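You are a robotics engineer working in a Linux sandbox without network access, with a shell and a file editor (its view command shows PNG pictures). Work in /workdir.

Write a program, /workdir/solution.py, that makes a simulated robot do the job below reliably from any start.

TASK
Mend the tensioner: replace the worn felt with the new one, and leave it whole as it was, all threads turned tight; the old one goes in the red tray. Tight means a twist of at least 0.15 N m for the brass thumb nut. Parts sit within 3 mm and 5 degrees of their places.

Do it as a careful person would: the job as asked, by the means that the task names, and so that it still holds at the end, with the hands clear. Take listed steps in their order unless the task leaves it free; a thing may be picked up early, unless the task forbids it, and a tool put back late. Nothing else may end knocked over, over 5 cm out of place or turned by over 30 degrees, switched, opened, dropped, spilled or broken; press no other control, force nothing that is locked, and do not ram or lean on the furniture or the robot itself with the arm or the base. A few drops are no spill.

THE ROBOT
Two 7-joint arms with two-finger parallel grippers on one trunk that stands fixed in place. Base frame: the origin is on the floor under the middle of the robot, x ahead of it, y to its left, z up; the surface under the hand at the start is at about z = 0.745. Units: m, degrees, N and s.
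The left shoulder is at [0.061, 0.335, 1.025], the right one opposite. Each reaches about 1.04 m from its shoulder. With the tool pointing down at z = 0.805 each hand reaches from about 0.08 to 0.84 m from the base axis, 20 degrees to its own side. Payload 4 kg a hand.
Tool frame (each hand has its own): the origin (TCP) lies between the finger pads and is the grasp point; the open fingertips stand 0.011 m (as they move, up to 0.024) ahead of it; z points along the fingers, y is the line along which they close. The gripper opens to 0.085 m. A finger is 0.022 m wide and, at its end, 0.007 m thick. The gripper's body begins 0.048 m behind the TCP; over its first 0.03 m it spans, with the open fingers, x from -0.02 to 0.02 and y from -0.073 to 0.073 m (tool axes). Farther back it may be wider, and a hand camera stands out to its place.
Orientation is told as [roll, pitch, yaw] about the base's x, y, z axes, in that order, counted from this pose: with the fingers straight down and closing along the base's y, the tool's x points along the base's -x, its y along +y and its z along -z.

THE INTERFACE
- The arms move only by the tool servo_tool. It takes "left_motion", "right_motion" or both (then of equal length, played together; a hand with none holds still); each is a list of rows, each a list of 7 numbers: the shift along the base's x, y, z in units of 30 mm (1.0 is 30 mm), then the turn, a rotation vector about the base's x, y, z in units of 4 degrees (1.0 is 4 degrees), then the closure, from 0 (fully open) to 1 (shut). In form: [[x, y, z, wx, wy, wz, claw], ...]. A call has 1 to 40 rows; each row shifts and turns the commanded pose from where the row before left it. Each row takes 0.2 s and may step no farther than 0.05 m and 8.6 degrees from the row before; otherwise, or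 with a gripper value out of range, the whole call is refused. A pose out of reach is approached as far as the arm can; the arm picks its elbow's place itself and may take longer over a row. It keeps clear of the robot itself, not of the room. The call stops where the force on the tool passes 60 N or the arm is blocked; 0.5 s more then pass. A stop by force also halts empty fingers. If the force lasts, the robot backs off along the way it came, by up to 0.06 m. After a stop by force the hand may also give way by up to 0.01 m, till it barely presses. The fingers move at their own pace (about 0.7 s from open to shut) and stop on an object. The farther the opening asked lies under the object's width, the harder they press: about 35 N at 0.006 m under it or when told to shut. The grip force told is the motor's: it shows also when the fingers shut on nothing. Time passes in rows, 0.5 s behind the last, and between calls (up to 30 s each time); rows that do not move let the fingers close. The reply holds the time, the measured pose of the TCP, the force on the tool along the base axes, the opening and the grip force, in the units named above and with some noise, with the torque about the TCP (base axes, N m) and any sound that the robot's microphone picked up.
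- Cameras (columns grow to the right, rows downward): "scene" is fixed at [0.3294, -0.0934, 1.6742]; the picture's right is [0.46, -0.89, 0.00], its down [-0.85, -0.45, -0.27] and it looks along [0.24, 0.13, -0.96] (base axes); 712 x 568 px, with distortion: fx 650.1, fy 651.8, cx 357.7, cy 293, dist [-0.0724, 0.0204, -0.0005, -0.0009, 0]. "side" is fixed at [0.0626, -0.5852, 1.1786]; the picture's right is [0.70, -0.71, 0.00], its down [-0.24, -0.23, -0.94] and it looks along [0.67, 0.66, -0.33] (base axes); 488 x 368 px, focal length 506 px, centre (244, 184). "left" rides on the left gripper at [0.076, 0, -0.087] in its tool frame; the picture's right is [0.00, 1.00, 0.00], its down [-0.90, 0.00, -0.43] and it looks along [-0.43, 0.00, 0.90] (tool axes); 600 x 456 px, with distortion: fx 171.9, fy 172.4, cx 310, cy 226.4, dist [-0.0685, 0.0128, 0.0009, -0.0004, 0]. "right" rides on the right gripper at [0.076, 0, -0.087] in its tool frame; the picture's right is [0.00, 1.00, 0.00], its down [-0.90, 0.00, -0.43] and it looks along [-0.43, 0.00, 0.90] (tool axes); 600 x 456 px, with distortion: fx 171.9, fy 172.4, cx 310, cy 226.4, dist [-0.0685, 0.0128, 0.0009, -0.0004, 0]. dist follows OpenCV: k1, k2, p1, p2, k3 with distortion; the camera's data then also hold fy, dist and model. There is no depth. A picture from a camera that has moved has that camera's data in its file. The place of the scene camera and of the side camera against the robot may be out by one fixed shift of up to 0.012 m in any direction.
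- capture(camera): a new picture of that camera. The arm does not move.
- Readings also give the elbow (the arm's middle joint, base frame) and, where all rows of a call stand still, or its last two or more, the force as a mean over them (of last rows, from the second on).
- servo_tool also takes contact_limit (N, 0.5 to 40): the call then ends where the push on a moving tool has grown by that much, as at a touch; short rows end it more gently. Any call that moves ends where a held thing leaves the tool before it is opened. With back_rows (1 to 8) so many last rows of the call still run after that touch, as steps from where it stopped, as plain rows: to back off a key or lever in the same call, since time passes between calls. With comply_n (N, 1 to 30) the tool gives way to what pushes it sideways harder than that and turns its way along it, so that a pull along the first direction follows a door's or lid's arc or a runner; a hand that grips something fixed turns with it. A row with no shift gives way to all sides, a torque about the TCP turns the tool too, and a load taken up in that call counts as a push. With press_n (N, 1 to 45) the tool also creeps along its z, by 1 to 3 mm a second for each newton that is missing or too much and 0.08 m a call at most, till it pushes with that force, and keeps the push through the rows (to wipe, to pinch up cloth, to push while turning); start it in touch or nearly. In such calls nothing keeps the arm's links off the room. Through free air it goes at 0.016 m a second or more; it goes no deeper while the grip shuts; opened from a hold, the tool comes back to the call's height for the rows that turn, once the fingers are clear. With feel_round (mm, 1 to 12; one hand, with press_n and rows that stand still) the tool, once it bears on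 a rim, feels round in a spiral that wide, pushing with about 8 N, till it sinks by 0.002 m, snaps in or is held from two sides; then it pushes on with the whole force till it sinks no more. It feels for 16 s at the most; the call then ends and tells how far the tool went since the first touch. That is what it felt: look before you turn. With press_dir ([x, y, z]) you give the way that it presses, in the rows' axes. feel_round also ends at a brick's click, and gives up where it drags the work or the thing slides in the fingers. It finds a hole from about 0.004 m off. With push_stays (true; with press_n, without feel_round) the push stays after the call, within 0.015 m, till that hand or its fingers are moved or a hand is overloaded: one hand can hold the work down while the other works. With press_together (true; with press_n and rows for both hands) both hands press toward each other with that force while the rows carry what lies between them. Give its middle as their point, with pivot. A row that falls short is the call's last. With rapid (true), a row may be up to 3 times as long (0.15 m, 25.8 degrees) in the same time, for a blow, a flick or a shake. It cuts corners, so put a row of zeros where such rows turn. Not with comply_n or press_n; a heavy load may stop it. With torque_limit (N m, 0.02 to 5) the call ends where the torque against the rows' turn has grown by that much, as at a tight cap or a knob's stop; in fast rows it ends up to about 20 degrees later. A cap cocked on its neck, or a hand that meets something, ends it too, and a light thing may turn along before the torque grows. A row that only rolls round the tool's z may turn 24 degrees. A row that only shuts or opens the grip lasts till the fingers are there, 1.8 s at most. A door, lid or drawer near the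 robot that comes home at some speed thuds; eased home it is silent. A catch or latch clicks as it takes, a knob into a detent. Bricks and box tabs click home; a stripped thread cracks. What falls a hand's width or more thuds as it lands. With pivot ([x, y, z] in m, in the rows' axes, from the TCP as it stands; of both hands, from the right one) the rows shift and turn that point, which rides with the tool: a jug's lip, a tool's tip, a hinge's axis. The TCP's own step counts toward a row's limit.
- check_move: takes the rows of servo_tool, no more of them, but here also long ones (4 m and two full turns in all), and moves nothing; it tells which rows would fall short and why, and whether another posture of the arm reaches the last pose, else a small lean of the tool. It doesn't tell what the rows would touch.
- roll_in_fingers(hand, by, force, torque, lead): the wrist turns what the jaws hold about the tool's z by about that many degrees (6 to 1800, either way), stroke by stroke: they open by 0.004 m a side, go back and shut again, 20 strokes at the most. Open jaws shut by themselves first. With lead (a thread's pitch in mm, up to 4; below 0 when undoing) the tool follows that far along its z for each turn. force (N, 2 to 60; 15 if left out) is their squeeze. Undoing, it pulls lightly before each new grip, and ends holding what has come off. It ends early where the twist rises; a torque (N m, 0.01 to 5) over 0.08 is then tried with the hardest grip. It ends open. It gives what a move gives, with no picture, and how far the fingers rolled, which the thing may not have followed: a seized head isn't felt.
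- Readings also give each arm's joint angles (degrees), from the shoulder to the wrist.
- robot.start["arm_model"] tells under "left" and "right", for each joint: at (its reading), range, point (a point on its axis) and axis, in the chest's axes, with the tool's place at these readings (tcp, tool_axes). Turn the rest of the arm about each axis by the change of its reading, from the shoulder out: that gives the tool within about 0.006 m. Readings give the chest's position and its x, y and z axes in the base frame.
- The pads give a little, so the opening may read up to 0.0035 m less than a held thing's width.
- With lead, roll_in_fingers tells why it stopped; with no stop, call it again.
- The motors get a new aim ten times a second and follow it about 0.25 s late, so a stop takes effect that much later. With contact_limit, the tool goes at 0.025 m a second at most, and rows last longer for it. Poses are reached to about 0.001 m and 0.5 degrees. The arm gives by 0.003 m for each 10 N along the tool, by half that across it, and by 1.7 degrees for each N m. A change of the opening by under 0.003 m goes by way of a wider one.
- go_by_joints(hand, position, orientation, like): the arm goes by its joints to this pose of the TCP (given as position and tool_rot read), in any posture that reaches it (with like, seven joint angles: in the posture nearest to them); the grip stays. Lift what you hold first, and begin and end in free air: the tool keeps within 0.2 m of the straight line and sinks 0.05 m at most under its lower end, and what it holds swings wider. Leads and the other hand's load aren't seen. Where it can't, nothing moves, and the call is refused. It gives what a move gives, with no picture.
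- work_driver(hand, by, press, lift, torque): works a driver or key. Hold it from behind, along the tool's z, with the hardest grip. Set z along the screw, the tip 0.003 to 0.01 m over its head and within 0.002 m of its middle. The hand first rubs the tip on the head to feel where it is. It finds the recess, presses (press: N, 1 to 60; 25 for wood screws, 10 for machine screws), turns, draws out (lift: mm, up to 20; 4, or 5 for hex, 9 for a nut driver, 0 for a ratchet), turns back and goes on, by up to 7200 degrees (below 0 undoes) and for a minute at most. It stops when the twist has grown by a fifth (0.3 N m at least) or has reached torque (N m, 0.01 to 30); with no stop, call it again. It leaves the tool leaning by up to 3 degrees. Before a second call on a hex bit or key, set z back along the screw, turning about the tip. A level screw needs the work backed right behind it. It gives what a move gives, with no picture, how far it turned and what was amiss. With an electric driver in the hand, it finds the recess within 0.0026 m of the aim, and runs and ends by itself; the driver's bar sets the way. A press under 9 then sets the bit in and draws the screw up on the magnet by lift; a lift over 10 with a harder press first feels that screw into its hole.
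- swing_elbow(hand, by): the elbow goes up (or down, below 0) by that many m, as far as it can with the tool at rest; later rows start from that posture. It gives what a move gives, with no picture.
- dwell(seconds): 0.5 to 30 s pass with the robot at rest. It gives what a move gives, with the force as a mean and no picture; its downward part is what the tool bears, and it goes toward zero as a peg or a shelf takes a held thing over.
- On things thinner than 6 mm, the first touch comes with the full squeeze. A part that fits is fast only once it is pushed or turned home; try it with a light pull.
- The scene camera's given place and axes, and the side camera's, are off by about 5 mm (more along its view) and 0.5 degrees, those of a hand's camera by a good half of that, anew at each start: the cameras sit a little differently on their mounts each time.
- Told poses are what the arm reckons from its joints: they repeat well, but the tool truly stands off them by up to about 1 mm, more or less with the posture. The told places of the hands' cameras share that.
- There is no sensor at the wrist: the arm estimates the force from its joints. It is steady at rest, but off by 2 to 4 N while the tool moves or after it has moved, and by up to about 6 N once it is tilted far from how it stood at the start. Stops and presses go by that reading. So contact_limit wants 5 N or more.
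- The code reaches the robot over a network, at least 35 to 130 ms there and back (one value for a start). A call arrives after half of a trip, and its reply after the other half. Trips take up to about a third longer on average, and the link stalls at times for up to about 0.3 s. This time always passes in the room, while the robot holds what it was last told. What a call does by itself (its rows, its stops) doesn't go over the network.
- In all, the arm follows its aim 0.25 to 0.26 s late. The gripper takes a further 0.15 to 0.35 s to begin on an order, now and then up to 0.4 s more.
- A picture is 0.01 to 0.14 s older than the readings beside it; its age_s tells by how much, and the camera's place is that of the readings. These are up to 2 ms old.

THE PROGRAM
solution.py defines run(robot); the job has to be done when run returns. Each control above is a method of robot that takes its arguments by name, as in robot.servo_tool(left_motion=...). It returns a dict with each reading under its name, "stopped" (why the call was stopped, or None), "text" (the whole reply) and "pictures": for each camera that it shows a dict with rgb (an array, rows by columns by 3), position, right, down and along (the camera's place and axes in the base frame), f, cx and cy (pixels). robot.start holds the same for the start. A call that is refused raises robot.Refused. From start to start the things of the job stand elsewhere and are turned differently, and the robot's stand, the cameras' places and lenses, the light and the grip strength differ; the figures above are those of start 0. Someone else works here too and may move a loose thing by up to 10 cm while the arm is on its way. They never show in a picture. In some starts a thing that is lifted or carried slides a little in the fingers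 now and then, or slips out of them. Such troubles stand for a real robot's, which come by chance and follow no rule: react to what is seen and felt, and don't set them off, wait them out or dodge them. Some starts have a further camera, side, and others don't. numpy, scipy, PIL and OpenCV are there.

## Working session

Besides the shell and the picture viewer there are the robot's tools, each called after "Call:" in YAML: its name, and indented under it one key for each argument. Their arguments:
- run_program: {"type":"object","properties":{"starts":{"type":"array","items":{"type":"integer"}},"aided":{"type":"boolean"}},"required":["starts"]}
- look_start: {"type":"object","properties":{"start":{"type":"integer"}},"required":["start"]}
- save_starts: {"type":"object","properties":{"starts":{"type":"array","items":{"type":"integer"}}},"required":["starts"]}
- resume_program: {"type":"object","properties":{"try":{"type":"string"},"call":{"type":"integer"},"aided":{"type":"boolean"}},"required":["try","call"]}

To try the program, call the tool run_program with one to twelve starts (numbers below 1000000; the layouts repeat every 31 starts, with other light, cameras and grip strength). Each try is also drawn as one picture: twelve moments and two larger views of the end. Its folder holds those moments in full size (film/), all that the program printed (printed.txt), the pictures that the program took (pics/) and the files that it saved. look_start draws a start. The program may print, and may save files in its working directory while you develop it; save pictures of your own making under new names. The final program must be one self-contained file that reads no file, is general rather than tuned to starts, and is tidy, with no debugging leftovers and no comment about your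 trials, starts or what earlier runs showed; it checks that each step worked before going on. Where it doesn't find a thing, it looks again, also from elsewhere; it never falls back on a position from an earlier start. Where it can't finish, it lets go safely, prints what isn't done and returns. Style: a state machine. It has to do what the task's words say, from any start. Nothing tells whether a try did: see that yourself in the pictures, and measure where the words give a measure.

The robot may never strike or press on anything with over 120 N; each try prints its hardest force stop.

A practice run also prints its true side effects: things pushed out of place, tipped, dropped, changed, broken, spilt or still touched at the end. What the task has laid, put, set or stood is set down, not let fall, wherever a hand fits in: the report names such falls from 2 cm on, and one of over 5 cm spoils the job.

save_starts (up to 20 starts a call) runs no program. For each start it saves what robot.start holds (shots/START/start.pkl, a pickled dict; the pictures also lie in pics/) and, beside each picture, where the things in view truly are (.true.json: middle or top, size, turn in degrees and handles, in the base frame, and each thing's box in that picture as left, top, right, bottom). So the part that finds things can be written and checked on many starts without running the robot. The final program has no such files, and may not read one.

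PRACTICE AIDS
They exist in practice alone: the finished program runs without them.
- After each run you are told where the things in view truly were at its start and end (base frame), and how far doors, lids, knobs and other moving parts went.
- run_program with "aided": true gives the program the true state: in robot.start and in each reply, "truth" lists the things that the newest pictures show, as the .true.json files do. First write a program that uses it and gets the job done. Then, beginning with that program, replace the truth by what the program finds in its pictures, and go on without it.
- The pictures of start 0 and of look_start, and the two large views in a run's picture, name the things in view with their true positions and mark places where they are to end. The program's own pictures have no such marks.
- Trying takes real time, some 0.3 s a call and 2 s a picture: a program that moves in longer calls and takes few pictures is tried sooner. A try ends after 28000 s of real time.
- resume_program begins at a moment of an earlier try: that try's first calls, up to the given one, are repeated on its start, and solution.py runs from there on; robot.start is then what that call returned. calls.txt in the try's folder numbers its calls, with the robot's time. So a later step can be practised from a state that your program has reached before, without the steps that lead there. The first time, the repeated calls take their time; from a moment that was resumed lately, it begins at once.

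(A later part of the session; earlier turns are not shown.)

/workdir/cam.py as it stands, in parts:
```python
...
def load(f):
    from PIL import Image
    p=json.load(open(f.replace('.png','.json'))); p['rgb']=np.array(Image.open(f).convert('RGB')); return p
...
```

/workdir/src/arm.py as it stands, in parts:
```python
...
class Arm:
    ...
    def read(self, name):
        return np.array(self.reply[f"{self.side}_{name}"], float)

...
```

```bash
cd /workdir && for r in 003_start0 004_start0 005_start0 006_start0 009_start11 011_start11; do echo "=== $r"; grep -n -i -B1 -A2 "torque" runs/$r/printed.txt | cut -c1-330 | head -24; done
```

```text
=== 003_start0
6-left_force: [0.9, -1.4, -1.0]
7:left_torque: [0.32, 0.2, -0.18]
8-left_finger_gap: 0.0851
9-left_grip_force: 0.0
--
14-right_force: [0.8, -1.3, -0.3]
15:right_torque: [0.35, 0.22, -0.18]
16-right_finger_gap: 0.0851
17-right_grip_force: 0.0
--
22-chest axes: [[1.0, 0.0, 0.0], [0.0, 1.0, 0.0], [0.0, 0.0, 1.0]]
23:dict_keys(['stopped', 'text', 'clock', 'left_position', 'left_tool_rot', 'left_force', 'left_torque', 'left_finger_gap', 'left_grip_force', 'left_joint angles', 'left_elbow', 'right_position', 'right_tool_rot', 'right_force', 'right_torque', 'right_finger_gap', 'right_grip_force', 'right_joint angles', 'right_elbow', "left jo
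24-taken
25-dict_keys(['stopped', 'text', 'taken', 'truth', 'pictures'])
--
46-left_force: [1.6, 1.3, 0.6]
47:left_torque: [-0.33, 0.19, -0.17]
48-left_finger_gap: 0.0851
49-left_grip_force: 0.5
--
54-right_force: [0.2, -1.0, 1.3]
55:right_torque: [0.12, 0.03, -0.02]
56-right_finger_gap: 0.0851
57-right_grip_force: 0.1
=== 004_start0
4-left_force: [0.5, 0.1, -0.5]
5:left_torque: [-0.09, 0.15, -0.08]
6-left_finger_gap: 0.0851
7-left_grip_force: 0.0
--
12-right_force: [1.1, -0.3, 1.1]
13:right_torque: [0.08, 0.1, -0.06]
14-right_finger_gap: 0.0851
15-right_grip_force: 0.0
=== 005_start0
6-left_force: [-0.1, -0.9, -1.4]
7:left_torque: [0.04, 0.08, -0.21]
8-left_finger_gap: 0.0851
9-left_grip_force: 0.0
--
15-right_force: [0.6, -1.4, -0.5]
16:right_torque: [0.2, 0.16, -0.08]
17-right_finger_gap: 0.0851
18-right_grip_force: 0.1
--
28-left_force: [1.1, 0.2, -1.0]
29:left_torque: [-0.08, -0.09, 0.03]
30-left_finger_gap: 0.0851
31-left_grip_force: 0.1
--
37-right_force: [0.8, -1.4, -0.4]
38:right_torque: [0.21, 0.21, -0.01]
39-right_finger_gap: 0.0851
40-right_grip_force: 0.1
=== 006_start0
24-   truth worn felt [0.67, 0.01, 0.762] -90.0 0 [0.759, 0.765]
25:roll {'by': -360, 'lead': -1.0, 'torque': 0.6} t 92.2 p [0.6699, 0.0098, 0.8064] rot [0.1, -0.6, -55.5] F [1.4, -1.5, -1.9] T [0.1, 0.19, -0.06] gap 0.0448 gf 0.1 q [34.1, 66.0, 22.6, 40.6, -21.5, 75.6, -143.7] el [0.3819, 0.119, 1.194] stop None
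26-   TEXT: ['fingers rolled: -360.0', 'strokes: 3']
27-   truth new felt [0.614, 0.238, 0.766] -72.0 0 [0.763, 0.769]
=== 009_start11
7-  277.9 play7  p [0.6696, 0.1603, 0.8079] e [ 0.2  0.3 -2.7] r [0.0, 0.1, -40.9] F [-0.5, -0.4, -0.1] Tz -0.13 g 0.0289 20.0 el 0.1 q7 -127.6 
8:  280.0 play5 {'torque_limit': 0.3} p [0.6702, 0.1601, 0.8075] e [ 0.8  0.1 -2.8] r [-0.2, 0.1, -161.0] F [0.0, -1.6, -1.1] Tz -0.07 g 0.0289 19.7 el 0.3 q7 -47.1 
9-  281.1 play3  p [0.6702, 0.1601, 0.8075] e [ 0.8  0.1 -6.8] r [-0.2, 0.1, -161.0] F [1.9, -2.2, -7.4] Tz 0.0 g 0.0289 19.5 el 0.3 q7 -47.0 
10-rise 0.0
--
13-  285.7 play7  p [0.6696, 0.1604, 0.8078] e [ 0.2  0.4 -2.5] r [0.1, 0.0, -40.9] F [0.0, -0.8, -2.2] Tz -0.11 g 0.0289 20.0 el 0.1 q7 -127.2 
14:  287.7 play5 {'torque_limit': 0.3} p [0.6703, 0.1602, 0.8073] e [ 0.9  0.2 -2.6] r [-0.2, 0.2, -161.2] F [-0.5, -0.8, -0.3] Tz -0.09 g 0.0289 20.2 el 0.3 q7 -47.0 
15-  288.9 play3  p [0.6703, 0.1602, 0.8073] e [ 0.9  0.2 -6.6] r [-0.2, 0.1, -161.1] F [2.0, -1.6, -10.3] Tz -0.12 g 0.0289 19.7 el 0.3 q7 -47.0 
16-rise 0.0
--
18-  293.6 play7  p [0.6699, 0.1605, 0.8072] e [ 0.5  0.5 -2.7] r [-0.4, 0.0, -40.7] F [-0.6, -0.5, -0.8] Tz -0.03 g 0.0289 19.7 el 0.1 q7 -127.4 
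19:  295.9 play5 {'torque_limit': 0.3} p [0.6702, 0.1602, 0.8069] e [ 0.8  0.2 -2.7] r [-0.1, 0.0, -160.9] F [-0.6, -1.0, 0.0] Tz -0.13 g 0.0289 19.7 el 0.3 q7 -47.6 
20-  297.0 play3  p [0.6702, 0.1602, 0.8069] e [ 0.8  0.2 -6.7] r [-0.1, 0.0, -160.9] F [1.4, -1.8, -8.5] Tz -0.13 g 0.0289 19.8 el 0.3 q7 -47.5 
21-rise 0.0
--
23-  301.6 play7  p [0.6701, 0.1603, 0.8065] e [ 0.7  0.3 -3.1] r [0.1, 0.0, -41.0] F [-0.5, -0.2, -0.6] Tz -0.04 g 0.0289 20.2 el 0.1 q7 -127.2 
24:  303.6 play5 {'torque_limit': 0.3} p [0.6699, 0.1602, 0.8062] e [ 0.5  0.2 -3.1] r [-0.2, 0.2, -161.0] F [-1.2, -1.7, -0.6] Tz -0.12 g 0.0289 19.3 el 0.3 q7 -47.4 
25-  307.2 play7  p [0.6696, 0.1604, 0.8057] e [ 0.2  0.4 -3.6] r [0.1, -0.1, -40.8] F [1.2, -0.9, -0.8] Tz -0.03 g 0.0289 20.2 el 0.1 q7 -127.1 
26:  309.2 play5 {'torque_limit': 0.3} p [0.6701, 0.1602, 0.8053] e [ 0.7  0.2 -3.6] r [-0.1, 0.2, -161.2] F [0.4, -2.0, -0.6] Tz -0.1 g 0.0289 20.3 el 0.3 q7 -47.1 
27-CAP [('brass thu', [0.67, 0.16, 0.79], 0, -86.0)]
28-  312.9 play7  p [0.6701, 0.1601, 0.8055] e [ 0.7  0.1 -3.4] r [-0.2, -0.2, -40.8] F [0.0, -1.3, -0.7] Tz -0.11 g 0.0289 19.9 el 0.1 q7 -127.2 
29:  315.0 play5 {'torque_limit': 0.3} p [0.6696, 0.16, 0.8052] e [ 0.2  0.  -3.4] r [0.0, 0.0, -160.9] F [0.6, -1.2, 0.0] Tz 0.08 g 0.0289 19.3 el 0.3 q7 -47.3 
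30-  318.6 play7  p [0.6699, 0.1599, 0.8048] e [ 0.5 -0.1 -3.8] r [0.1, -0.1, -40.7] F [-0.7, 0.1, -0.9] Tz -0.06 g 0.0289 19.5 el 0.1 q7 -127.4 
31:  320.6 play5 {'torque_limit': 0.3} p [0.6697, 0.1598, 0.8045] e [ 0.3 -0.2 -3.8] r [-0.2, 0.1, -161.0] F [-0.8, -1.5, -0.8] Tz -0.12 g 0.0289 19.8 el 0.3 q7 -47.6 
=== 011_start11
1:0.25 [-79.0] [-110.0] 14 [-1.000e-01  1.000e-01 -1.281e+02] [0.6702 0.1603 0.7994] the twist at the wrist rose to the torque asked for ['fingers rolled: 11.0', 'strokes: 2', 'stopped: the twist at the wrist rose to the torque asked for']
2:0.35 [-72.0] [-116.0] 14 [   0.     0.2 -138.3] [0.6699 0.16   0.7998] the twist at the wrist rose to the torque asked for ['fingers rolled: 31.0', 'strokes: 2', 'stopped: the twist at the wrist rose to the torque asked for']
3:0.5 [-83.0] [-123.0] 17 [   0.     0.4 -171.8] [0.6702 0.1601 0.8003] the twist at the wrist rose to the torque asked for ['fingers rolled: 65.0', 'strokes: 2', 'stopped: the twist at the wrist rose to the torque asked for']
4-0.8 [-89.0] [-124.0] 9 [-0.3  0.  98.4] [0.67   0.1595 0.8002] None ['fingers rolled: 90.0', 'strokes: 2']
5-1.5 [-89.0] [-124.0] 8 [ 0.1 -0.4  8.4] [0.6709 0.1601 0.8006] None ['fingers rolled: 90.0', 'strokes: 2']
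```

```bash
cd /workdir && cat > probe.py <<'EOF'
import numpy as np
def run(robot):
    r = robot.start
    side = min(("left", "right"), key=lambda s: r[f"{s}_position"][2])
    gap = r[f"{side}_finger_gap"]
    claw = [1 - 0.045 / 0.085]
    def go(step, n=1):
        return robot.servo_tool(**{f"{side}_motion": [[0, 0, 0, 0, 0, step / 4 / n, claw[0]]] * n})
    def nut():
        return [x["yaw"] for x in robot.capture(camera=side)["truth"] if "nut" in x["name"]]
    def mean(n=14):
        rs = [robot.dwell(seconds=0.5) for _ in range(n)]
        return np.mean([r[f"{side}_torque"][2] for r in rs]), np.mean([r[f"{side}_tool_rot"][2] for r in rs])
    t, y0 = mean()
    print("open", round(t, 3), nut())
    total = 0
    for step in (2, 2, -2, -2, -2, 2):
        go(step); total += step
        t, y = mean()
        print(f"open  asked {total:5.1f} give {y - y0 - total:5.2f} torque {t:6.3f}")
    claw[0] = 1.0
    go(0, 8)
    t, y = mean()
    print("gripped", round(t, 3), round(y - y0, 2), nut())
    for step in [1] * 8 + [2] * 3 + [8] * 2 + [-4] * 3 + [-2] * 16:
        go(step); total += step
        t, y = mean()
        print(f"asked {total:5.1f} give {y - y0 - total:5.2f} torque {t:6.3f} nut", nut())
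EOF
cp probe.py solution.py
```

```text
(no output)
```

Call:
resume_program:
  try: "041_start222"
  call: 225
  aided: true

```text
start 222: the program ran to its end; ended at 1137 s after 633 calls; force stops 0; side effects: tens nut is still touched; picture: runs/045_start222/film.png
truly, at the start (base frame, m): new felt middle [0.63, 0.289, 0.766], turned -59.0 degrees; sprung pressure disc middle [0.67, 0.11, 0.772], turned -90.0 degrees; brass thumb nut middle [0.67, 0.11, 0.786], turned -90.0 degrees; worn felt middle [0.67, 0.11, 0.762], turned -90.0 degrees; scrap dish top [0.62, -0.12, 0.749], turned -90.0 degrees; red tray middle [0.62, -0.12, 0.755], turned -90.0 degrees; felt holder middle [0.63, 0.289, 0.759], turned -59.0 degrees; coil turns tester middle [0.615, -0.343, 0.802], turned 0.0 degrees; tester power slider middle [0.565, -0.42, 0.783], slid to 0.0 (shut 0.0, open 0.018)
truly, at the end (base frame, m): new felt middle [0.67, 0.111, 0.762], turned -74.0 degrees; sprung pressure disc middle [0.67, 0.11, 0.772], turned -91.0 degrees; brass thumb nut middle [0.67, 0.11, 0.786], turned -7.0 degrees; worn felt middle [0.616, -0.12, 0.752], turned -109.0 degrees; scrap dish top [0.618, -0.121, 0.749], turned -90.0 degrees; felt holder middle [0.63, 0.289, 0.759], turned -58.0 degrees; red tray middle [0.618, -0.121, 0.755], turned -90.0 degrees; tensioner leaflet middle [0.912, 0.193, 0.878], turned -92.0 degrees; tester power slider middle [0.565, -0.42, 0.783], slid to 0.0 (shut 0.0, open 0.018); coil turns tester middle [0.615, -0.343, 0.802], turned 0.0 degrees; blue test button middle [0.639, -0.42, 0.776], slid to -0.0 (shut 0.0, open 0.003)
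truly, parts that move: tester power slider slides from 0 (shut) to 18 (open) mm: 0 at the start, 0 to 0 on the way, 0 at the end; blue test button slides from 0 (shut) to 3 (open) mm: -0 at the start, -0 to -0 on the way, -0 at the end
open 0.011 [-3.0]
open  asked   2.0 give  0.20 torque -0.101
open  asked   4.0 give  0.10 torque  0.124
open  asked   2.0 give  0.20 torque -0.056
open  asked   0.0 give  0.00 torque  0.064
open  asked  -2.0 give  0.20 torque  0.175
open  asked   0.0 give  0.20 torque -0.008
gripped 0.173 0.3 [-3.0]
asked   1.0 give -0.01 torque  0.178 nut [-3.0]
asked   2.0 give  0.09 torque  0.034 nut [-2.0]
asked   3.0 give  0.09 torque -0.070 nut [-2.0]
asked   4.0 give  0.06 torque  0.001 nut [-1.0]
asked   5.0 give -0.01 torque  0.024 nut [0.0]
asked   6.0 give -0.10 torque -0.059 nut [1.0]
asked   7.0 give -0.11 torque  0.009 nut [2.0]
asked   8.0 give -0.21 torque -0.039 nut [3.0]
asked  10.0 give -0.05 torque -0.024 nut [5.0]
asked  12.0 give -0.11 torque  0.011 nut [7.0]
asked  14.0 give -0.11 torque  0.013 nut [9.0]
asked  22.0 give  0.00 torque  0.008 nut [17.0]
asked  30.0 give -0.10 torque  0.051 nut [25.0]
asked  26.0 give  0.21 torque -0.008 nut [21.0]
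asked  22.0 give  0.21 torque  0.070 nut [17.0]
asked  18.0 give  0.21 torque  0.151 nut [14.0]
asked  16.0 give  0.17 torque  0.084 nut [12.0]
asked  14.0 give  0.21 torque  0.055 nut [10.0]
asked  12.0 give  0.30 torque  0.139 nut [9.0]
asked  10.0 give  0.41 torque  0.127 nut [7.0]
asked   8.0 give  0.24 torque  0.189 nut [5.0]
asked   6.0 give  0.42 torque  0.166 nut [4.0]
asked   4.0 give  0.41 torque  0.187 nut [2.0]
asked   2.0 give  0.46 torque  0.243 nut [0.0]
asked   0.0 give  0.21 torque  0.176 nut [-2.0]
asked  -2.0 give  0.39 torque  0.242 nut [-3.0]
asked  -4.0 give  0.50 torque  0.241 nut [-5.0]
asked  -6.0 give  0.41 torque  0.219 nut [-6.0]
asked  -8.0 give  0.40 torque  0.161 nut [-6.0]
asked -10.0 give  0.32 torque  0.164 nut [-7.0]
asked -12.0 give  0.31 torque  0.169 nut [-7.0]
asked -14.0 give  0.42 torque  0.102 nut [-7.0]
```

```bash
cd /workdir && cat > probe.py <<'EOF'
import numpy as np
def run(robot):
    r = robot.start
    side = min(("left", "right"), key=lambda s: r[f"{s}_position"][2])
    S = {"r": r}
    home = r[f"{side}_tool_rot"][2] - 10
    p0 = np.array(r[f"{side}_position"])
    OPEN, FIRM, SOFT = 1 - 0.040 / 0.085, 1.0, 1 - 0.0215 / 0.085
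    def rows(rs, **kw):
        S["r"] = robot.servo_tool(**{f"{side}_motion": rs}, **kw)
        return S["r"]
    def turn(deg, claw, per=24):
        n = max(1, int(np.ceil(abs(deg) / per)))
        return [[0, 0, 0, 0, 0, deg / 4 / n, claw]] * n
    def hold(claw, n=1):
        return [[0, 0, 0, 0, 0, 0, claw]] * n
    def to(yaw):
        d = (p0 - np.array(S["r"][f"{side}_position"])) / 0.03
        rows(hold(OPEN) + turn(yaw - S["r"][f"{side}_tool_rot"][2], OPEN) + [[*d, 0, 0, 0, OPEN]] + hold(OPEN))
    def nut():
        return [x["yaw"] for x in robot.capture(camera=side)["truth"] if "nut" in x["name"]][0]
    def extra():
        return [l for l in S["r"]["text"].split("\n") if not l.startswith(("left_", "right_", "clock", "chest"))]
    def loosen(k):
        to(home - 50)
        rows(hold(SOFT) + turn(45 + 3 * k, SOFT) + hold(SOFT) + hold(OPEN))
    def stroke(k):
        to(home + 25)
        rows(hold(SOFT))
        rows(turn(-120, SOFT), torque_limit=0.25)
        stop, grip = S["r"]["stopped"], S["r"][f"{side}_grip_force"]
        rows(hold(OPEN))
        return nut(), bool(stop), grip
    def roll(**kw):
        to(home)
        S["r"] = robot.roll_in_fingers(hand=side, lead=1.0, **kw)
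        return nut(), extra()
    def skid(per):
        to(home)
        rows(hold(FIRM, 2) + turn(-60, FIRM, per) + hold(FIRM))
        grip = S["r"][f"{side}_grip_force"]
        rows(hold(OPEN))
        return nut(), grip, extra()
    print("as left", nut())
    for name, way in [("roll 25 0.35", lambda: roll(by=90, force=25, torque=0.35)),
                      ("roll 60 0.5", lambda: roll(by=90, force=60, torque=0.5)),
                      ("roll 60 1.5", lambda: roll(by=90, force=60, torque=1.5)),
                      ("skid slow", lambda: skid(3)), ("skid fast", lambda: skid(20))]:
        for k in range(4):
            loosen(k)
            print(name, "| loose", nut(), "| stroke", stroke(k), "| end", way())
EOF
cp probe.py solution.py
```

```text
(no output)
```

Call:
resume_program:
  try: "041_start222"
  call: 225
  aided: true

```text
start 222: the program ran to its end; ended at 923 s after 229 calls; force stops 0; side effects: none; picture: runs/046_start222/film.png
truly, at the start (base frame, m): new felt middle [0.63, 0.289, 0.766], turned -59.0 degrees; sprung pressure disc middle [0.67, 0.11, 0.772], turned -90.0 degrees; brass thumb nut middle [0.67, 0.11, 0.786], turned -90.0 degrees; worn felt middle [0.67, 0.11, 0.762], turned -90.0 degrees; scrap dish top [0.62, -0.12, 0.749], turned -90.0 degrees; red tray middle [0.62, -0.12, 0.755], turned -90.0 degrees; felt holder middle [0.63, 0.289, 0.759], turned -59.0 degrees; coil turns tester middle [0.615, -0.343, 0.802], turned 0.0 degrees; tester power slider middle [0.565, -0.42, 0.783], slid to 0.0 (shut 0.0, open 0.018)
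truly, at the end (base frame, m): new felt middle [0.67, 0.111, 0.762], turned -74.0 degrees; sprung pressure disc middle [0.67, 0.11, 0.772], turned -91.0 degrees; brass thumb nut middle [0.67, 0.11, 0.787], turned -13.0 degrees; worn felt middle [0.616, -0.12, 0.752], turned -109.0 degrees; scrap dish top [0.618, -0.121, 0.749], turned -90.0 degrees; felt holder middle [0.63, 0.289, 0.759], turned -58.0 degrees; red tray middle [0.618, -0.121, 0.755], turned -90.0 degrees; tensioner leaflet middle [0.912, 0.193, 0.878], turned -92.0 degrees; tester power slider middle [0.565, -0.42, 0.783], slid to 0.0 (shut 0.0, open 0.018); coil turns tester middle [0.615, -0.343, 0.802], turned 0.0 degrees; blue test button middle [0.639, -0.42, 0.776], slid to -0.0 (shut 0.0, open 0.003)
truly, parts that move: tester power slider slides from 0 (shut) to 18 (open) mm: 0 at the start, 0 to 0 on the way, 0 at the end; blue test button slides from 0 (shut) to 3 (open) mm: -0 at the start, -0 to -0 on the way, -0 at the end
torque asked for'])
roll 25 0.35 | loose 42.0 | stroke (1.0, True, 32.5) | end (-1.0, ['fingers rolled: 1.0', 'strokes: 2', 'stopped: the twist at the wrist rose to the torque asked for'])
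roll 25 0.35 | loose 16.0 | stroke (2.0, True, 32.8) | end (0.0, ['fingers rolled: 2.0', 'strokes: 2', 'stopped: the twist at the wrist rose to the torque asked for'])
roll 25 0.35 | loose 46.0 | stroke (2.0, True, 31.6) | end (0.0, ['fingers rolled: 1.0', 'strokes: 2', 'stopped: the twist at the wrist rose to the torque asked for'])
roll 60 0.5 | loose 39.0 | stroke (-2.0, True, 32.7) | end (-3.0, ['fingers rolled: 90.0', 'strokes: 2'])
roll 60 0.5 | loose 12.0 | stroke (-1.0, True, 33.0) | end (-2.0, ['fingers rolled: 90.0', 'strokes: 2'])
roll 60 0.5 | loose 15.0 | stroke (3.0, True, 31.5) | end (-2.0, ['fingers rolled: 90.0', 'strokes: 2'])
roll 60 0.5 | loose 18.0 | stroke (5.0, True, 32.0) | end (-2.0, ['fingers rolled: 90.0', 'strokes: 3'])
roll 60 1.5 | loose 13.0 | stroke (13.0, False, 32.5) | end (-2.0, ['fingers rolled: 90.0', 'strokes: 2'])
roll 60 1.5 | loose 15.0 | stroke (15.0, False, 32.6) | end (-2.0, ['fingers rolled: 90.0', 'strokes: 2'])
roll 60 1.5 | loose 18.0 | stroke (18.0, False, 31.9) | end (-2.0, ['fingers rolled: 90.0', 'strokes: 2'])
roll 60 1.5 | loose 20.0 | stroke (20.0, False, 32.3) | end (-2.0, ['fingers rolled: 90.0', 'strokes: 2'])
skid slow | loose 11.0 | stroke (11.0, False, 32.2) | end (11.0, 32.5, ["left joints allow a turn about the tool's z of: [0.0, -350.0]"])
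skid slow | loose 46.0 | stroke (46.0, False, 32.5) | end (46.0, 32.9, ["left joints allow a turn about the tool's z of: [0.0, -350.0]"])
skid slow | loose 97.0 | stroke (97.0, False, 32.5) | end (97.0, 32.8, ["left joints allow a turn about the tool's z of: [0.0, -350.0]"])
skid slow | loose 150.0 | stroke (150.0, False, 32.2) | end (150.0, 32.5, ["left joints allow a turn about the tool's z of: [0.0, -350.0]"])
skid fast | loose -166.0 | stroke (-166.0, False, 32.8) | end (-166.0, 32.8, ["left joints allow a turn about the tool's z of: [0.0, -350.0]"])
skid fast | loose -118.0 | stroke (-118.0, False, 31.8) | end (-119.0, 32.7, ["left joints allow a turn about the tool's z of: [0.0, -350.0]"])
skid fast | loose -68.0 | stroke (-68.0, False, 31.7) | end (-68.0, 32.4, ["left joints allow a turn about the tool's z of: [0.0, -350.0]"])
skid fast | loose -13.0 | stroke (-13.0, False, 32.9) | end (-13.0, 33.2, ["left joints allow a turn about the tool's z of: [0.0, -350.0]"])
```

```bash
cd /workdir && cat > probe.py <<'EOF'
import numpy as np
def run(robot):
    r = robot.start
    side = min(("left", "right"), key=lambda s: robot.dwell(seconds=0.5)[f"{s}_position"][2])
    S = {"r": robot.dwell(seconds=0.5)}
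    OPEN, FIRM = 1 - 0.040 / 0.085, 1.0
    def rows(rs, **kw):
        S["r"] = robot.servo_tool(**{f"{side}_motion": rs}, **kw)
        return S["r"]
    def turn(deg, claw, per=24):
        n = max(1, int(np.ceil(abs(deg) / per)))
        return [[0, 0, 0, 0, 0, deg / 4 / n, claw]] * n
    def hold(claw, n=1):
        return [[0, 0, 0, 0, 0, 0, claw]] * n
    def nut():
        return [x["yaw"] for x in robot.capture(camera=side)["truth"] if "nut" in x["name"]][0]
    def yaw():
        return S["r"][f"{side}_tool_rot"][2]
    left = nut()
    print("as found", left, "hand", yaw())
    rows(hold(OPEN) + turn(-40 if yaw() > -60 else 0, OPEN))
    rows(hold(FIRM, 3))
    print("gripped", nut())
    for rep in range(3):
        out = []
        for limit in (0.1, 0.15, 0.2, 0.25, 0.3, 0.35, 0.4):
            back = (left + 32 - nut() + 180) % 360 - 180
            rows(turn(back, FIRM, 8) + hold(FIRM, 2))
            rows(turn(-40, FIRM, 1.0), torque_limit=limit)
            out.append(f"{limit}: {nut() - left:+.0f}{'' if S['r']['stopped'] else ' (no stop)'}")
        print(" | ".join(out), "hand", yaw())
EOF
cp probe.py solution.py
```

```text
(no output)
```

Call:
resume_program:
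  try: "041_start222"
  call: 225
  aided: true

```text
start 222: the program ran to its end; ended at 581 s after 91 calls; force stops 0; side effects: tens nut is still touched; picture: runs/047_start222/film.png
truly, at the start (base frame, m): new felt middle [0.63, 0.289, 0.766], turned -59.0 degrees; sprung pressure disc middle [0.67, 0.11, 0.772], turned -90.0 degrees; brass thumb nut middle [0.67, 0.11, 0.786], turned -90.0 degrees; worn felt middle [0.67, 0.11, 0.762], turned -90.0 degrees; scrap dish top [0.62, -0.12, 0.749], turned -90.0 degrees; red tray middle [0.62, -0.12, 0.755], turned -90.0 degrees; felt holder middle [0.63, 0.289, 0.759], turned -59.0 degrees; coil turns tester middle [0.615, -0.343, 0.802], turned 0.0 degrees; tester power slider middle [0.565, -0.42, 0.783], slid to 0.0 (shut 0.0, open 0.018)
truly, at the end (base frame, m): new felt middle [0.67, 0.111, 0.762], turned -74.0 degrees; sprung pressure disc middle [0.67, 0.11, 0.772], turned -91.0 degrees; brass thumb nut middle [0.67, 0.11, 0.786], turned 15.0 degrees; worn felt middle [0.616, -0.12, 0.752], turned -109.0 degrees; scrap dish top [0.618, -0.121, 0.749], turned -90.0 degrees; felt holder middle [0.63, 0.289, 0.759], turned -58.0 degrees; red tray middle [0.618, -0.121, 0.755], turned -90.0 degrees; tensioner leaflet middle [0.912, 0.193, 0.878], turned -92.0 degrees; tester power slider middle [0.565, -0.42, 0.783], slid to 0.0 (shut 0.0, open 0.018); coil turns tester middle [0.615, -0.343, 0.802], turned 0.0 degrees; blue test button middle [0.639, -0.42, 0.776], slid to -0.0 (shut 0.0, open 0.003)
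truly, parts that move: tester power slider slides from 0 (shut) to 18 (open) mm: 0 at the start, 0 to 0 on the way, 0 at the end; blue test button slides from 0 (shut) to 3 (open) mm: -0 at the start, -0 to -0 on the way, -0 at the end
as found -3.0 hand -79.3
gripped -3.0
0.1: +29 | 0.15: +29 | 0.2: +32 | 0.25: +19 | 0.3: +17 | 0.35: +14 | 0.4: +13 hand -65.5
0.1: +32 | 0.15: +29 | 0.2: +17 | 0.25: +20 | 0.3: +21 | 0.35: +14 | 0.4: +7 hand -72.5
0.1: +30 | 0.15: +13 | 0.2: +27 | 0.25: +26 | 0.3: +13 | 0.35: +8 | 0.4: +18 hand -60.1
```

Call:
resume_program:
  try: "041_start222"
  call: 22
  aided: true

```text
start 222: the program ran to its end; ended at 261 s after 91 calls; force stops 0; side effects: tens nut is still touched; picture: runs/048_start222/film.png
truly, at the start (base frame, m): new felt middle [0.63, 0.289, 0.766], turned -59.0 degrees; sprung pressure disc middle [0.67, 0.11, 0.772], turned -90.0 degrees; brass thumb nut middle [0.67, 0.11, 0.786], turned -90.0 degrees; worn felt middle [0.67, 0.11, 0.762], turned -90.0 degrees; scrap dish top [0.62, -0.12, 0.749], turned -90.0 degrees; red tray middle [0.62, -0.12, 0.755], turned -90.0 degrees; felt holder middle [0.63, 0.289, 0.759], turned -59.0 degrees; coil turns tester middle [0.615, -0.343, 0.802], turned 0.0 degrees; tester power slider middle [0.565, -0.42, 0.783], slid to 0.0 (shut 0.0, open 0.018)
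truly, at the end (base frame, m): new felt middle [0.63, 0.289, 0.766], turned -59.0 degrees; sprung pressure disc middle [0.67, 0.11, 0.772], turned -95.0 degrees; brass thumb nut middle [0.67, 0.11, 0.786], turned -98.0 degrees; worn felt middle [0.67, 0.11, 0.762], turned -93.0 degrees; scrap dish top [0.62, -0.12, 0.749], turned -90.0 degrees; felt holder middle [0.63, 0.289, 0.759], turned -59.0 degrees; red tray middle [0.62, -0.12, 0.755], turned -90.0 degrees; tensioner leaflet middle [0.912, 0.193, 0.878], turned -92.0 degrees; tester power slider middle [0.565, -0.42, 0.783], slid to 0.0 (shut 0.0, open 0.018); coil turns tester middle [0.615, -0.343, 0.802], turned 0.0 degrees; blue test button middle [0.639, -0.42, 0.776], slid to -0.0 (shut 0.0, open 0.003)
truly, parts that move: tester power slider slides from 0 (shut) to 18 (open) mm: 0 at the start, 0 to 0 on the way, 0 at the end; blue test button slides from 0 (shut) to 3 (open) mm: -0 at the start, -0 to -0 on the way, -0 at the end
as found -90.0 hand -45.1
gripped -90.0
0.1: +24 | 0.15: +1 | 0.2: -8 (no stop) | 0.25: +0 | 0.3: +3 | 0.35: -8 (no stop) | 0.4: -8 (no stop) hand -92.5
0.1: +28 | 0.15: -4 | 0.2: +26 | 0.25: -8 (no stop) | 0.3: -8 | 0.35: -8 (no stop) | 0.4: -8 (no stop) hand -91.6
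0.1: +22 | 0.15: -8 (no stop) | 0.2: -8 (no stop) | 0.25: -8 (no stop) | 0.3: -8 | 0.35: -8 (no stop) | 0.4: -8 (no stop) hand -90.7
```

```bash
cd /workdir && cat > probe.py <<'EOF'
import numpy as np
def run(robot):
    r = robot.dwell(seconds=0.5)
    side = min(("left", "right"), key=lambda s: r[f"{s}_position"][2])
    OPEN, FIRM = 1 - 0.045 / 0.085, 1.0
    S = {"at": 0.0}
    y0 = r[f"{side}_tool_rot"][2]
    log = []
    def go(step, claw, n=1):
        S["at"] += step
        return robot.servo_tool(**{f"{side}_motion": [[0, 0, 0, 0, 0, step / 4 / n, claw]] * n})
    def nut():
        return [x["yaw"] for x in robot.capture(camera=side)["truth"] if "nut" in x["name"]][0]
    def sweep(tag, step, count, claw):
        for k in range(count):
            rs = [go(step, claw)] + [robot.dwell(seconds=0.5) for _ in range(5)]
            t = [x[f"{side}_torque"][2] for x in rs]
            y = np.mean([x[f"{side}_tool_rot"][2] for x in rs])
            log.append([tag, np.sign(step), claw == FIRM, S["at"], y - y0 - S["at"], rs[-1][f"{side}_finger_gap"],
                        nut() if claw == FIRM and k % 2 else np.nan, *t])
    print("as left", nut())
    go(0, OPEN, 3)
    go(-12.3, OPEN, 2)
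    for rep in range(2):
        sweep(rep, 2.05, 22, OPEN)
        sweep(rep, -2.05, 22, OPEN)
    go(12.3, OPEN, 2)
    go(0, FIRM, 6)
    sweep(0, 2.05, 16, FIRM)
    sweep(0, -2.05, 16, FIRM)
    sweep(1, 2.05, 16, FIRM)
    sweep(1, -2.05, 22, FIRM)
    print("gripped at the end", nut())
    go(0, OPEN, 4)
    print("let go", nut())
    robot.dwell(seconds=20)
    print("later", nut())
    np.save("sweep.npy", np.array(log, float))
EOF
cp probe.py solution.py
```

```text
(no output)
```

Call:
resume_program:
  try: "041_start222"
  call: 225
  aided: true

```text
start 222: the program ran to its end; ended at 1528 s after 994 calls; force stops 0; side effects: none; picture: runs/049_start222/film.png
truly, at the start (base frame, m): new felt middle [0.63, 0.289, 0.766], turned -59.0 degrees; sprung pressure disc middle [0.67, 0.11, 0.772], turned -90.0 degrees; brass thumb nut middle [0.67, 0.11, 0.786], turned -90.0 degrees; worn felt middle [0.67, 0.11, 0.762], turned -90.0 degrees; scrap dish top [0.62, -0.12, 0.749], turned -90.0 degrees; red tray middle [0.62, -0.12, 0.755], turned -90.0 degrees; felt holder middle [0.63, 0.289, 0.759], turned -59.0 degrees; coil turns tester middle [0.615, -0.343, 0.802], turned 0.0 degrees; tester power slider middle [0.565, -0.42, 0.783], slid to 0.0 (shut 0.0, open 0.018)
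truly, at the end (base frame, m): new felt middle [0.67, 0.111, 0.762], turned -74.0 degrees; sprung pressure disc middle [0.67, 0.11, 0.772], turned -91.0 degrees; brass thumb nut middle [0.67, 0.11, 0.786], turned -4.0 degrees; worn felt middle [0.616, -0.12, 0.752], turned -109.0 degrees; scrap dish top [0.618, -0.121, 0.749], turned -90.0 degrees; felt holder middle [0.63, 0.289, 0.759], turned -58.0 degrees; red tray middle [0.618, -0.121, 0.755], turned -90.0 degrees; tensioner leaflet middle [0.912, 0.193, 0.878], turned -92.0 degrees; tester power slider middle [0.565, -0.42, 0.783], slid to 0.0 (shut 0.0, open 0.018); coil turns tester middle [0.615, -0.343, 0.802], turned 0.0 degrees; blue test button middle [0.639, -0.42, 0.776], slid to -0.0 (shut 0.0, open 0.003)
truly, parts that move: tester power slider slides from 0 (shut) to 18 (open) mm: 0 at the start, 0 to 0 on the way, 0 at the end; blue test button slides from 0 (shut) to 3 (open) mm: -0 at the start, -0 to -0 on the way, -0 at the end
as left -3.0
gripped at the end -4.0
let go -4.0
later -4.0
```

```bash
cd /workdir && cp final_041.py solution.py && md5sum solution.py && ls runs | tail -3 && find runs -name sweep.npy
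```

```text
2ba2e42b2c3376689bd51bd1d0f29030  solution.py
047_start222
048_start222
049_start222
runs/049_start222/sweep.npy
```

```bash
cd /workdir && cat > plot_sweep.py <<'EOF'
import numpy as np, sys
d = np.load(sys.argv[1])
try:
    import matplotlib; matplotlib.use("Agg"); import matplotlib.pyplot as plt
except Exception as e:
    plt = None
np.set_printoptions(linewidth=200, precision=2, suppress=True)
for firm in (0, 1):
    for sign in (1, -1):
        for rep in (0, 1):
            m = d[(d[:, 0] == rep) & (d[:, 1] == sign) & (d[:, 2] == firm)]
            m = m[np.argsort(m[:, 3])]
            print("firm" if firm else "open", sign, rep, "from %.1f to %.1f" % (m[0, 3], m[-1, 3]))
            print("  T   ", m[:, 7:].mean(1))
            print("  give", m[:, 4])
            if firm: print("  nut ", m[:, 6]); print("  gap ", 1000 * m[:, 5])
print("single reading sd", d[:, 7:].std(1, ddof=1).mean(), plt is not None)
EOF
python3 plot_sweep.py runs/049_start222/sweep.npy
```

```text
open 1 0 from -10.2 to 32.8
  T    [ 0.01  0.07 -0.19  0.04  0.19  0.24  0.   -0.06 -0.13  0.02  0.05  0.05  0.11  0.12  0.07  0.09  0.21  0.1  -0.04  0.14  0.06  0.05]
  give [-0.05  0.2   0.15  0.   -0.05  0.   -0.15  0.1  -0.07 -0.   -0.05 -0.1   0.07 -0.1   0.15 -0.   -0.25  0.1  -0.05 -0.1   0.07 -0.  ]
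open 1 1 from -10.3 to 32.8
  T    [ 0.19 -0.02  0.    0.07  0.12 -0.05 -0.02  0.07  0.09 -0.09  0.01  0.11  0.14  0.15 -0.03  0.08  0.18  0.16 -0.1   0.21  0.1   0.06]
  give [ 0.15  0.1   0.05  0.   -0.23  0.1   0.05 -0.2  -0.05 -0.1   0.03  0.2  -0.03 -0.2   0.15  0.1   0.05 -0.2   0.05 -0.1   0.17 -0.1 ]
open -1 0 from -12.3 to 30.8
  T    [ 0.1  -0.01 -0.04  0.09 -0.02  0.05  0.11  0.02  0.06  0.01  0.02  0.04  0.16  0.03  0.07  0.03 -0.09  0.04  0.1  -0.03 -0.03  0.12]
  give [-0.02  0.25  0.    0.15  0.   -0.07  0.2   0.15  0.1  -0.05  0.1   0.25  0.08  0.25  0.2   0.15  0.3   0.15  0.1   0.05 -0.    0.15]
open -1 1 from -12.3 to 30.8
  T    [ 0.04  0.13  0.09  0.06 -0.06 -0.01  0.01  0.15 -0.04  0.09  0.16  0.11 -0.02  0.2   0.01  0.04  0.14  0.04  0.11  0.05 -0.01  0.07]
  give [-0.02 -0.05  0.1   0.15  0.    0.25  0.2   0.15  0.1   0.25 -0.    0.18  0.18 -0.05  0.2   0.15 -0.02  0.25  0.1   0.25  0.08  0.25]
firm 1 0 from 2.0 to 32.8
  T    [-0.04 -0.09 -0.15 -0.14 -0.08 -0.06 -0.05 -0.06  0.03  0.06 -0.07  0.11 -0.05 -0.09 -0.08  0.15]
  give [-0.18 -0.3  -0.45 -0.23 -0.13 -0.2  -0.27 -0.17 -0.13 -0.15 -0.12 -0.12 -0.15 -0.02 -0.17 -0.  ]
  nut  [nan -2. nan  1. nan  6. nan 10. nan 14. nan 18. nan 23. nan 27.]
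  gap  [28.8 29.2 29.2 29.2 29.2 29.2 29.2 29.2 29.2 29.2 29.2 29.2 29.2 29.2 29.2 29.2]
firm 1 1 from 2.0 to 32.8
  T    [ 0.06 -0.08 -0.19 -0.05 -0.07 -0.01 -0.11  0.03  0.08  0.07  0.1   0.07 -0.09  0.02 -0.    0.02]
  give [ 0.05  0.02 -0.15 -0.25 -0.13 -0.18 -0.07 -0.17 -0.22 -0.17 -0.02  0.08  0.13  0.05  0.13  0.18]
  nut  [nan  0. nan  2. nan  6. nan 10. nan 15. nan 19. nan 23. nan 27.]
  gap  [29.2 28.8 29.2 29.2 29.2 29.2 29.2 29.2 29.2 29.2 29.2 29.2 29.2 29.2 29.2 29.2]
firm -1 0 from -0.0 to 30.8
  T    [0.24 0.23 0.21 0.29 0.2  0.24 0.18 0.2  0.2  0.16 0.1  0.11 0.22 0.06 0.14 0.13]
  give [0.52 0.55 0.48 0.45 0.48 0.28 0.38 0.33 0.37 0.33 0.23 0.2  0.15 0.23 0.18 0.12]
  nut  [-1. nan  2. nan  6. nan  9. nan 12. nan 16. nan 19. nan 23. nan]
  gap  [29.2 29.2 29.2 29.2 29.2 29.2 28.8 28.8 28.8 28.8 28.8 28.8 29.2 29.2 29.2 29.2]
firm -1 1 from -12.3 to 30.8
  T    [ 0.15  0.15  0.23  0.19  0.28  0.23  0.38  0.31  0.35  0.21  0.09  0.16  0.22  0.14  0.15  0.26  0.12  0.15  0.15  0.18 -0.04  0.03]
  give [0.18 0.5  0.37 0.65 0.38 0.48 0.63 0.35 0.6  0.55 0.38 0.43 0.38 0.33 0.47 0.28 0.32 0.17 0.13 0.05 0.17 0.28]
  nut  [-4. nan -3. nan -2. nan -1. nan  2. nan  6. nan  9. nan 12. nan 16. nan 19. nan 23. nan]
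  gap  [30.  30.  29.6 29.6 29.6 29.2 29.2 29.2 29.2 29.2 29.2 29.2 28.8 28.8 28.8 28.8 28.8 28.8 28.8 28.8 29.2 29.2]
single reading sd 0.06381280855934439 False
```

```bash
cd /workdir && python3 - <<'EOF'
import numpy as np
np.set_printoptions(linewidth=220, precision=2, suppress=True)
d = np.load("runs/049_start222/sweep.npy")
o = d[(d[:,2]==0)&(d[:,1]==-1)]
T1, Tm, g = o[:,7], o[:,7:].mean(1), o[:,4]/1.7
print("sd T1 %.3f Tmean %.3f give %.3f corr %.2f %.2f" % (T1.std(), Tm.std(), g.std(), np.corrcoef(T1,g)[0,1], np.corrcoef(Tm,g)[0,1]))
for w in (0,0.2,0.3,0.4,0.5,0.6,1):
    print(w, (w*T1+(1-w)*g).std().round(3), (w*Tm+(1-w)*g).std().round(3))
base = (0.4*T1+0.6*g).mean()
for rep in (0,1):
    f = d[(d[:,2]==1)&(d[:,1]==-1)&(d[:,0]==rep)]
    print(0.4*f[:,7]+0.6*f[:,4]/1.7-base); print(f[:,6])
print(o[:6,7:])
EOF
cat > probe.py <<'EOF'
def run(robot):
    r = robot.servo_tool(left_motion=[[0]*6+[1.0]]*8, right_motion=[[0]*6+[1.0]]*8)
    print("GRIP", r["left_grip_force"], r["right_grip_force"])
EOF
grep -h -o "grip[_ ]force[^,]*" runs/0[123]*/printed.txt | head -5; head -c 900 runs/040_start564/printed.txt; cat src/debug.py | head -60
```

```text
sd T1 0.076 Tmean 0.065 give 0.061 corr -0.31 -0.18
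0 0.061 0.061
0.2 0.046 0.048
0.3 0.042 0.043
0.4 0.04 0.041
0.5 0.041 0.04
0.6 0.045 0.042
1 0.076 0.065
[0.02 0.05 0.05 0.06 0.11 0.17 0.14 0.2  0.15 0.24 0.19 0.27 0.24 0.35 0.29 0.34]
[nan 23. nan 19. nan 16. nan 12. nan  9. nan  6. nan  2. nan -1.]
[0.07 0.09 0.1  0.08 0.05 0.1  0.17 0.19 0.15 0.21 0.23 0.2  0.26 0.35 0.28 0.34 0.24 0.28 0.31 0.29 0.18 0.19]
[nan 23. nan 19. nan 16. nan 12. nan  9. nan  6. nan  2. nan -1. nan -2. nan -3. nan -4.]
[[-0.03  0.09  0.15  0.16  0.18  0.18]
 [-0.04 -0.04 -0.03  0.   -0.04 -0.03]
 [-0.09 -0.02 -0.04 -0.03  0.01  0.01]
 [ 0.12  0.05  0.11  0.12  0.13  0.09]
 [ 0.18  0.07  0.02 -0.03  0.    0.  ]
 [-0.1  -0.07 -0.1  -0.11 -0.1  -0.04]]
grip_force: 0.0
grip_force: 0.0
joints right [-6.7, 41.7, -27.0, 71.7, 18.7, 71.1, 142.2] []
left 8 setbacks 0


# ======== debug harness (not part of the final program)
import pickle as _pk, traceback as _tb
_NAMES={'brass thumb nut':'nut','sprung pressure disc':'disc','worn felt':'worn','new felt':'new','red tray':'tray','felt holder':'hold'}
class _Spy:
    def __init__(s,robot):
        s.r=robot; s.start=robot.start; s.Refused=robot.Refused; s.f=open('log.txt','w'); s.n=0; s.job=None; s.caps=[]; s.last={}
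    def w(s,*a):
        s.f.write(' '.join(str(x) for x in a)+'\n'); s.f.flush()
    def truth(s,r):
        out=[]
        for t in r.get('truth') or []:
            n=_NAMES.get(t['name'])
            if n:
                v=(tuple(t['centre']),t['tilt'],t['yaw'] if n=='nut' else 0)
                if s.last.get(n)!=v: out.append('%s %s t%s%s'%(n,t['centre'],t['tilt'],' y%d'%t['yaw'] if n=='nut' else ''))
                s.last[n]=v
        return out
    def __getattr__(s,name):
        def f(**k):
            r=getattr(s.r,name)(**k); s.n+=1
            if name=='capture':
                s.w(s.n,'CAP',k['camera'],*s.truth(r))
                j=s.job
                s.caps.append(dict(n=s.n,cam=k['camera'],truth=r.get('truth'),fix=j.fix.copy(),tcp=j.arm and j.arm.tcp,rot=j.arm and j.arm.read('tool_rot'),stud=j.stud,front=j.front,state=s.state,part=j.todo[0][1].name if j.todo else None,held=j.arm and j.arm.held,point=j.arm and j.arm.point))
                _pk.dump(s.caps,open('caps.pkl','wb'))
                return r
            h=k.get('hand') or [x for x in k if x.endswith('_motion')][0][:-7]
            rows=len(k.get(h+'_motion',[])); kw={a:b for a,b in k.items() if not a.endswith('_motion') and a not in('hand','position','orientation','like')}
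            extra=[l[:150] for l in r['text'].split('\n') if not l.startswith(('left','right','clock','chest','stops so'))]
            s.w(s.n,r['clock'],name[:5],rows,kw or '','p',r[h+'_position'],'r',r[h+'_tool_rot'],'F',r[h+'_force'],'g',r[h+'_finger_gap'],r[h+'_grip_force'],'el',round(r[h+'_elbow'][1],2),'q7',r[h+'_joint angles'][6],extra or '',*s.truth(r))
            return r
        return f
def run(robot):
    spy=_Spy(robot); spy.state=''; spy.w('START',*spy.truth(robot.start))
    def wrap(name):
        g=getattr(Job,name)
        def h(self,*a,**k):
            spy.state=name; spy.w('==',name,self.todo[0][1].name if self.todo else '')
            return g(self,*a,**k)
        setattr(Job,name,h)
    def tell(name):
        g=getattr(Job,name)
        def h(self,*a,**k):
            r=g(self,*a,**k)
            spy.w('  ->',name,np.round(np.array(r,float),4).tolist() if r is not None else None,'point',self.arm.point.round(4).tolist(),*(['fix',(self.fix*[1e3,1e3,1e3,57.3,57.3,57.3]).round(2).tolist(),'stud',self.stud.round(4).tolist()] if name=='fit_stud' else []))
            return r
        setattr(Job,name,h)
    for n in 'survey overview calibrate unscrew screw check_stack find grip drag take_hold turn_over slipped park regrasp seek_tray discard check_tray fit withdraw let_go refit_nut'.split(): wrap(n)
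    for n in 'fit_stud touch_nut held_centre free_spot free_pose way_to sightings nut_lifts'.split(): tell(n)
    _fl=fit_lean
    def fl(*a):
        r=_fl(*a); spy.w('  -> fit_lean',len(a[0]),round(float(r[0]),2),r[1].round(4).tolist(),r[2:]); return r
    globals()['fit_lean']=fl
    pr=print
    def quiet(*a):
        spy.w('PRINT',*a)
        if not str(a[0]).startswith('done'): pr(*a)
    globals()['print']=quiet
```

```bash
cd /workdir && python3 - <<'EOF'
import glob, re, numpy as np
res = {}
for f in sorted(glob.glob("runs/*/log.txt")):
    v = [float(m.group(2)) for m in re.finditer(r" g (0\.029\d*|0\.03) ([\d.]+) el", open(f).read())]
    v = [x for x in v if x > 10]
    if len(v) > 20:
        res[f.split("/")[1]] = (np.percentile(v, 80), np.max(v))
items = sorted(res.items(), key=lambda kv: kv[1][0])
print(len(items)); print([(k, round(a,1), round(b,1)) for k,(a,b) in items[:22]]); print([(k, round(a,1), round(b,1)) for k,(a,b) in items[-10:]])
EOF
for r in runs/041_start*; do echo -n "$r: "; grep -c . $r/calls.txt; done | tr '\n' ' '; grep -n "TIGHT\|def tighten\|def screw" src/*.py
```

```text
61
[('029_start167', np.float64(19.9), np.float64(20.5)), ('019_start24', np.float64(20.6), np.float64(21.4)), ('016_start18', np.float64(21.1), np.float64(23.5)), ('029_start180', np.float64(22.2), np.float64(22.7)), ('019_start32', np.float64(22.7), np.float64(23.0)), ('020_start87', np.float64(22.7), np.float64(22.9)), ('029_start161', np.float64(23.1), np.float64(23.6)), ('032_start47', np.float64(23.4), np.float64(24.2)), ('015_start15', np.float64(23.6), np.float64(23.8)), ('029_start135', np.float64(23.7), np.float64(24.4)), ('029_start137', np.float64(24.1), np.float64(24.8)), ('020_start65', np.float64(24.5), np.float64(24.9)), ('032_start43', np.float64(24.5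), np.float64(25.0)), ('015_start28', np.float64(24.6), np.float64(24.9)), ('032_start44', np.float64(24.6), np.float64(25.2)), ('032_start53', np.float64(24.7), np.float64(25.3)), ('016_start16', np.float64(25.2), np.float64(25.5)), ('032_start42', np.float64(25.4), np.float64(26.1)), ('019_start37', np.float64(25.4), np.float64(26.2)), ('023_start126', np.float64(26.2), np.float64(26.7)), ('020_start121', np.float64(26.5), np.float64(27.1)), ('016_start25', np.float64(27.6), np.float64(28.1))]
[('019_start76', np.float64(38.4), np.float64(39.0)), ('019_start45', np.float64(38.5), np.float64(38.8)), ('031_start181', np.float64(39.1), np.float64(39.3)), ('020_start62', np.float64(39.2), np.float64(39.7)), ('016_start17', np.float64(39.3), np.float64(39.7)), ('029_start181', np.float64(39.3), np.float64(39.9)), ('023_start132', np.float64(39.4), np.float64(40.0)), ('029_start169', np.float64(41.3), np.float64(41.7)), ('032_start48', np.float64(42.3), np.float64(43.0)), ('015_start10', np.float64(44.2), np.float64(44.6))]
runs/041_start212: 235 runs/041_start213: 237 runs/041_start214: 253 runs/041_start215: 250 runs/041_start216: 235 runs/041_start217: 232 runs/041_start218: 235 runs/041_start219: 238 runs/041_start220: 235 runs/041_start221: 232 runs/041_start222: 233 runs/041_start223: 248 src/job.py:10:TIGHT = (0.35, 0.22)  # N m at the wrist: the twist tried first, and the least that will do if the fingers skid
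src/job.py:249:    def screw(self):
src/job.py:265:            if (resists or stroke >= self.strokes) and self.tighten(np.interp(stroke - self.strokes, (1, 4), TIGHT)):
src/job.py:269:    def tighten(self, torque):
```

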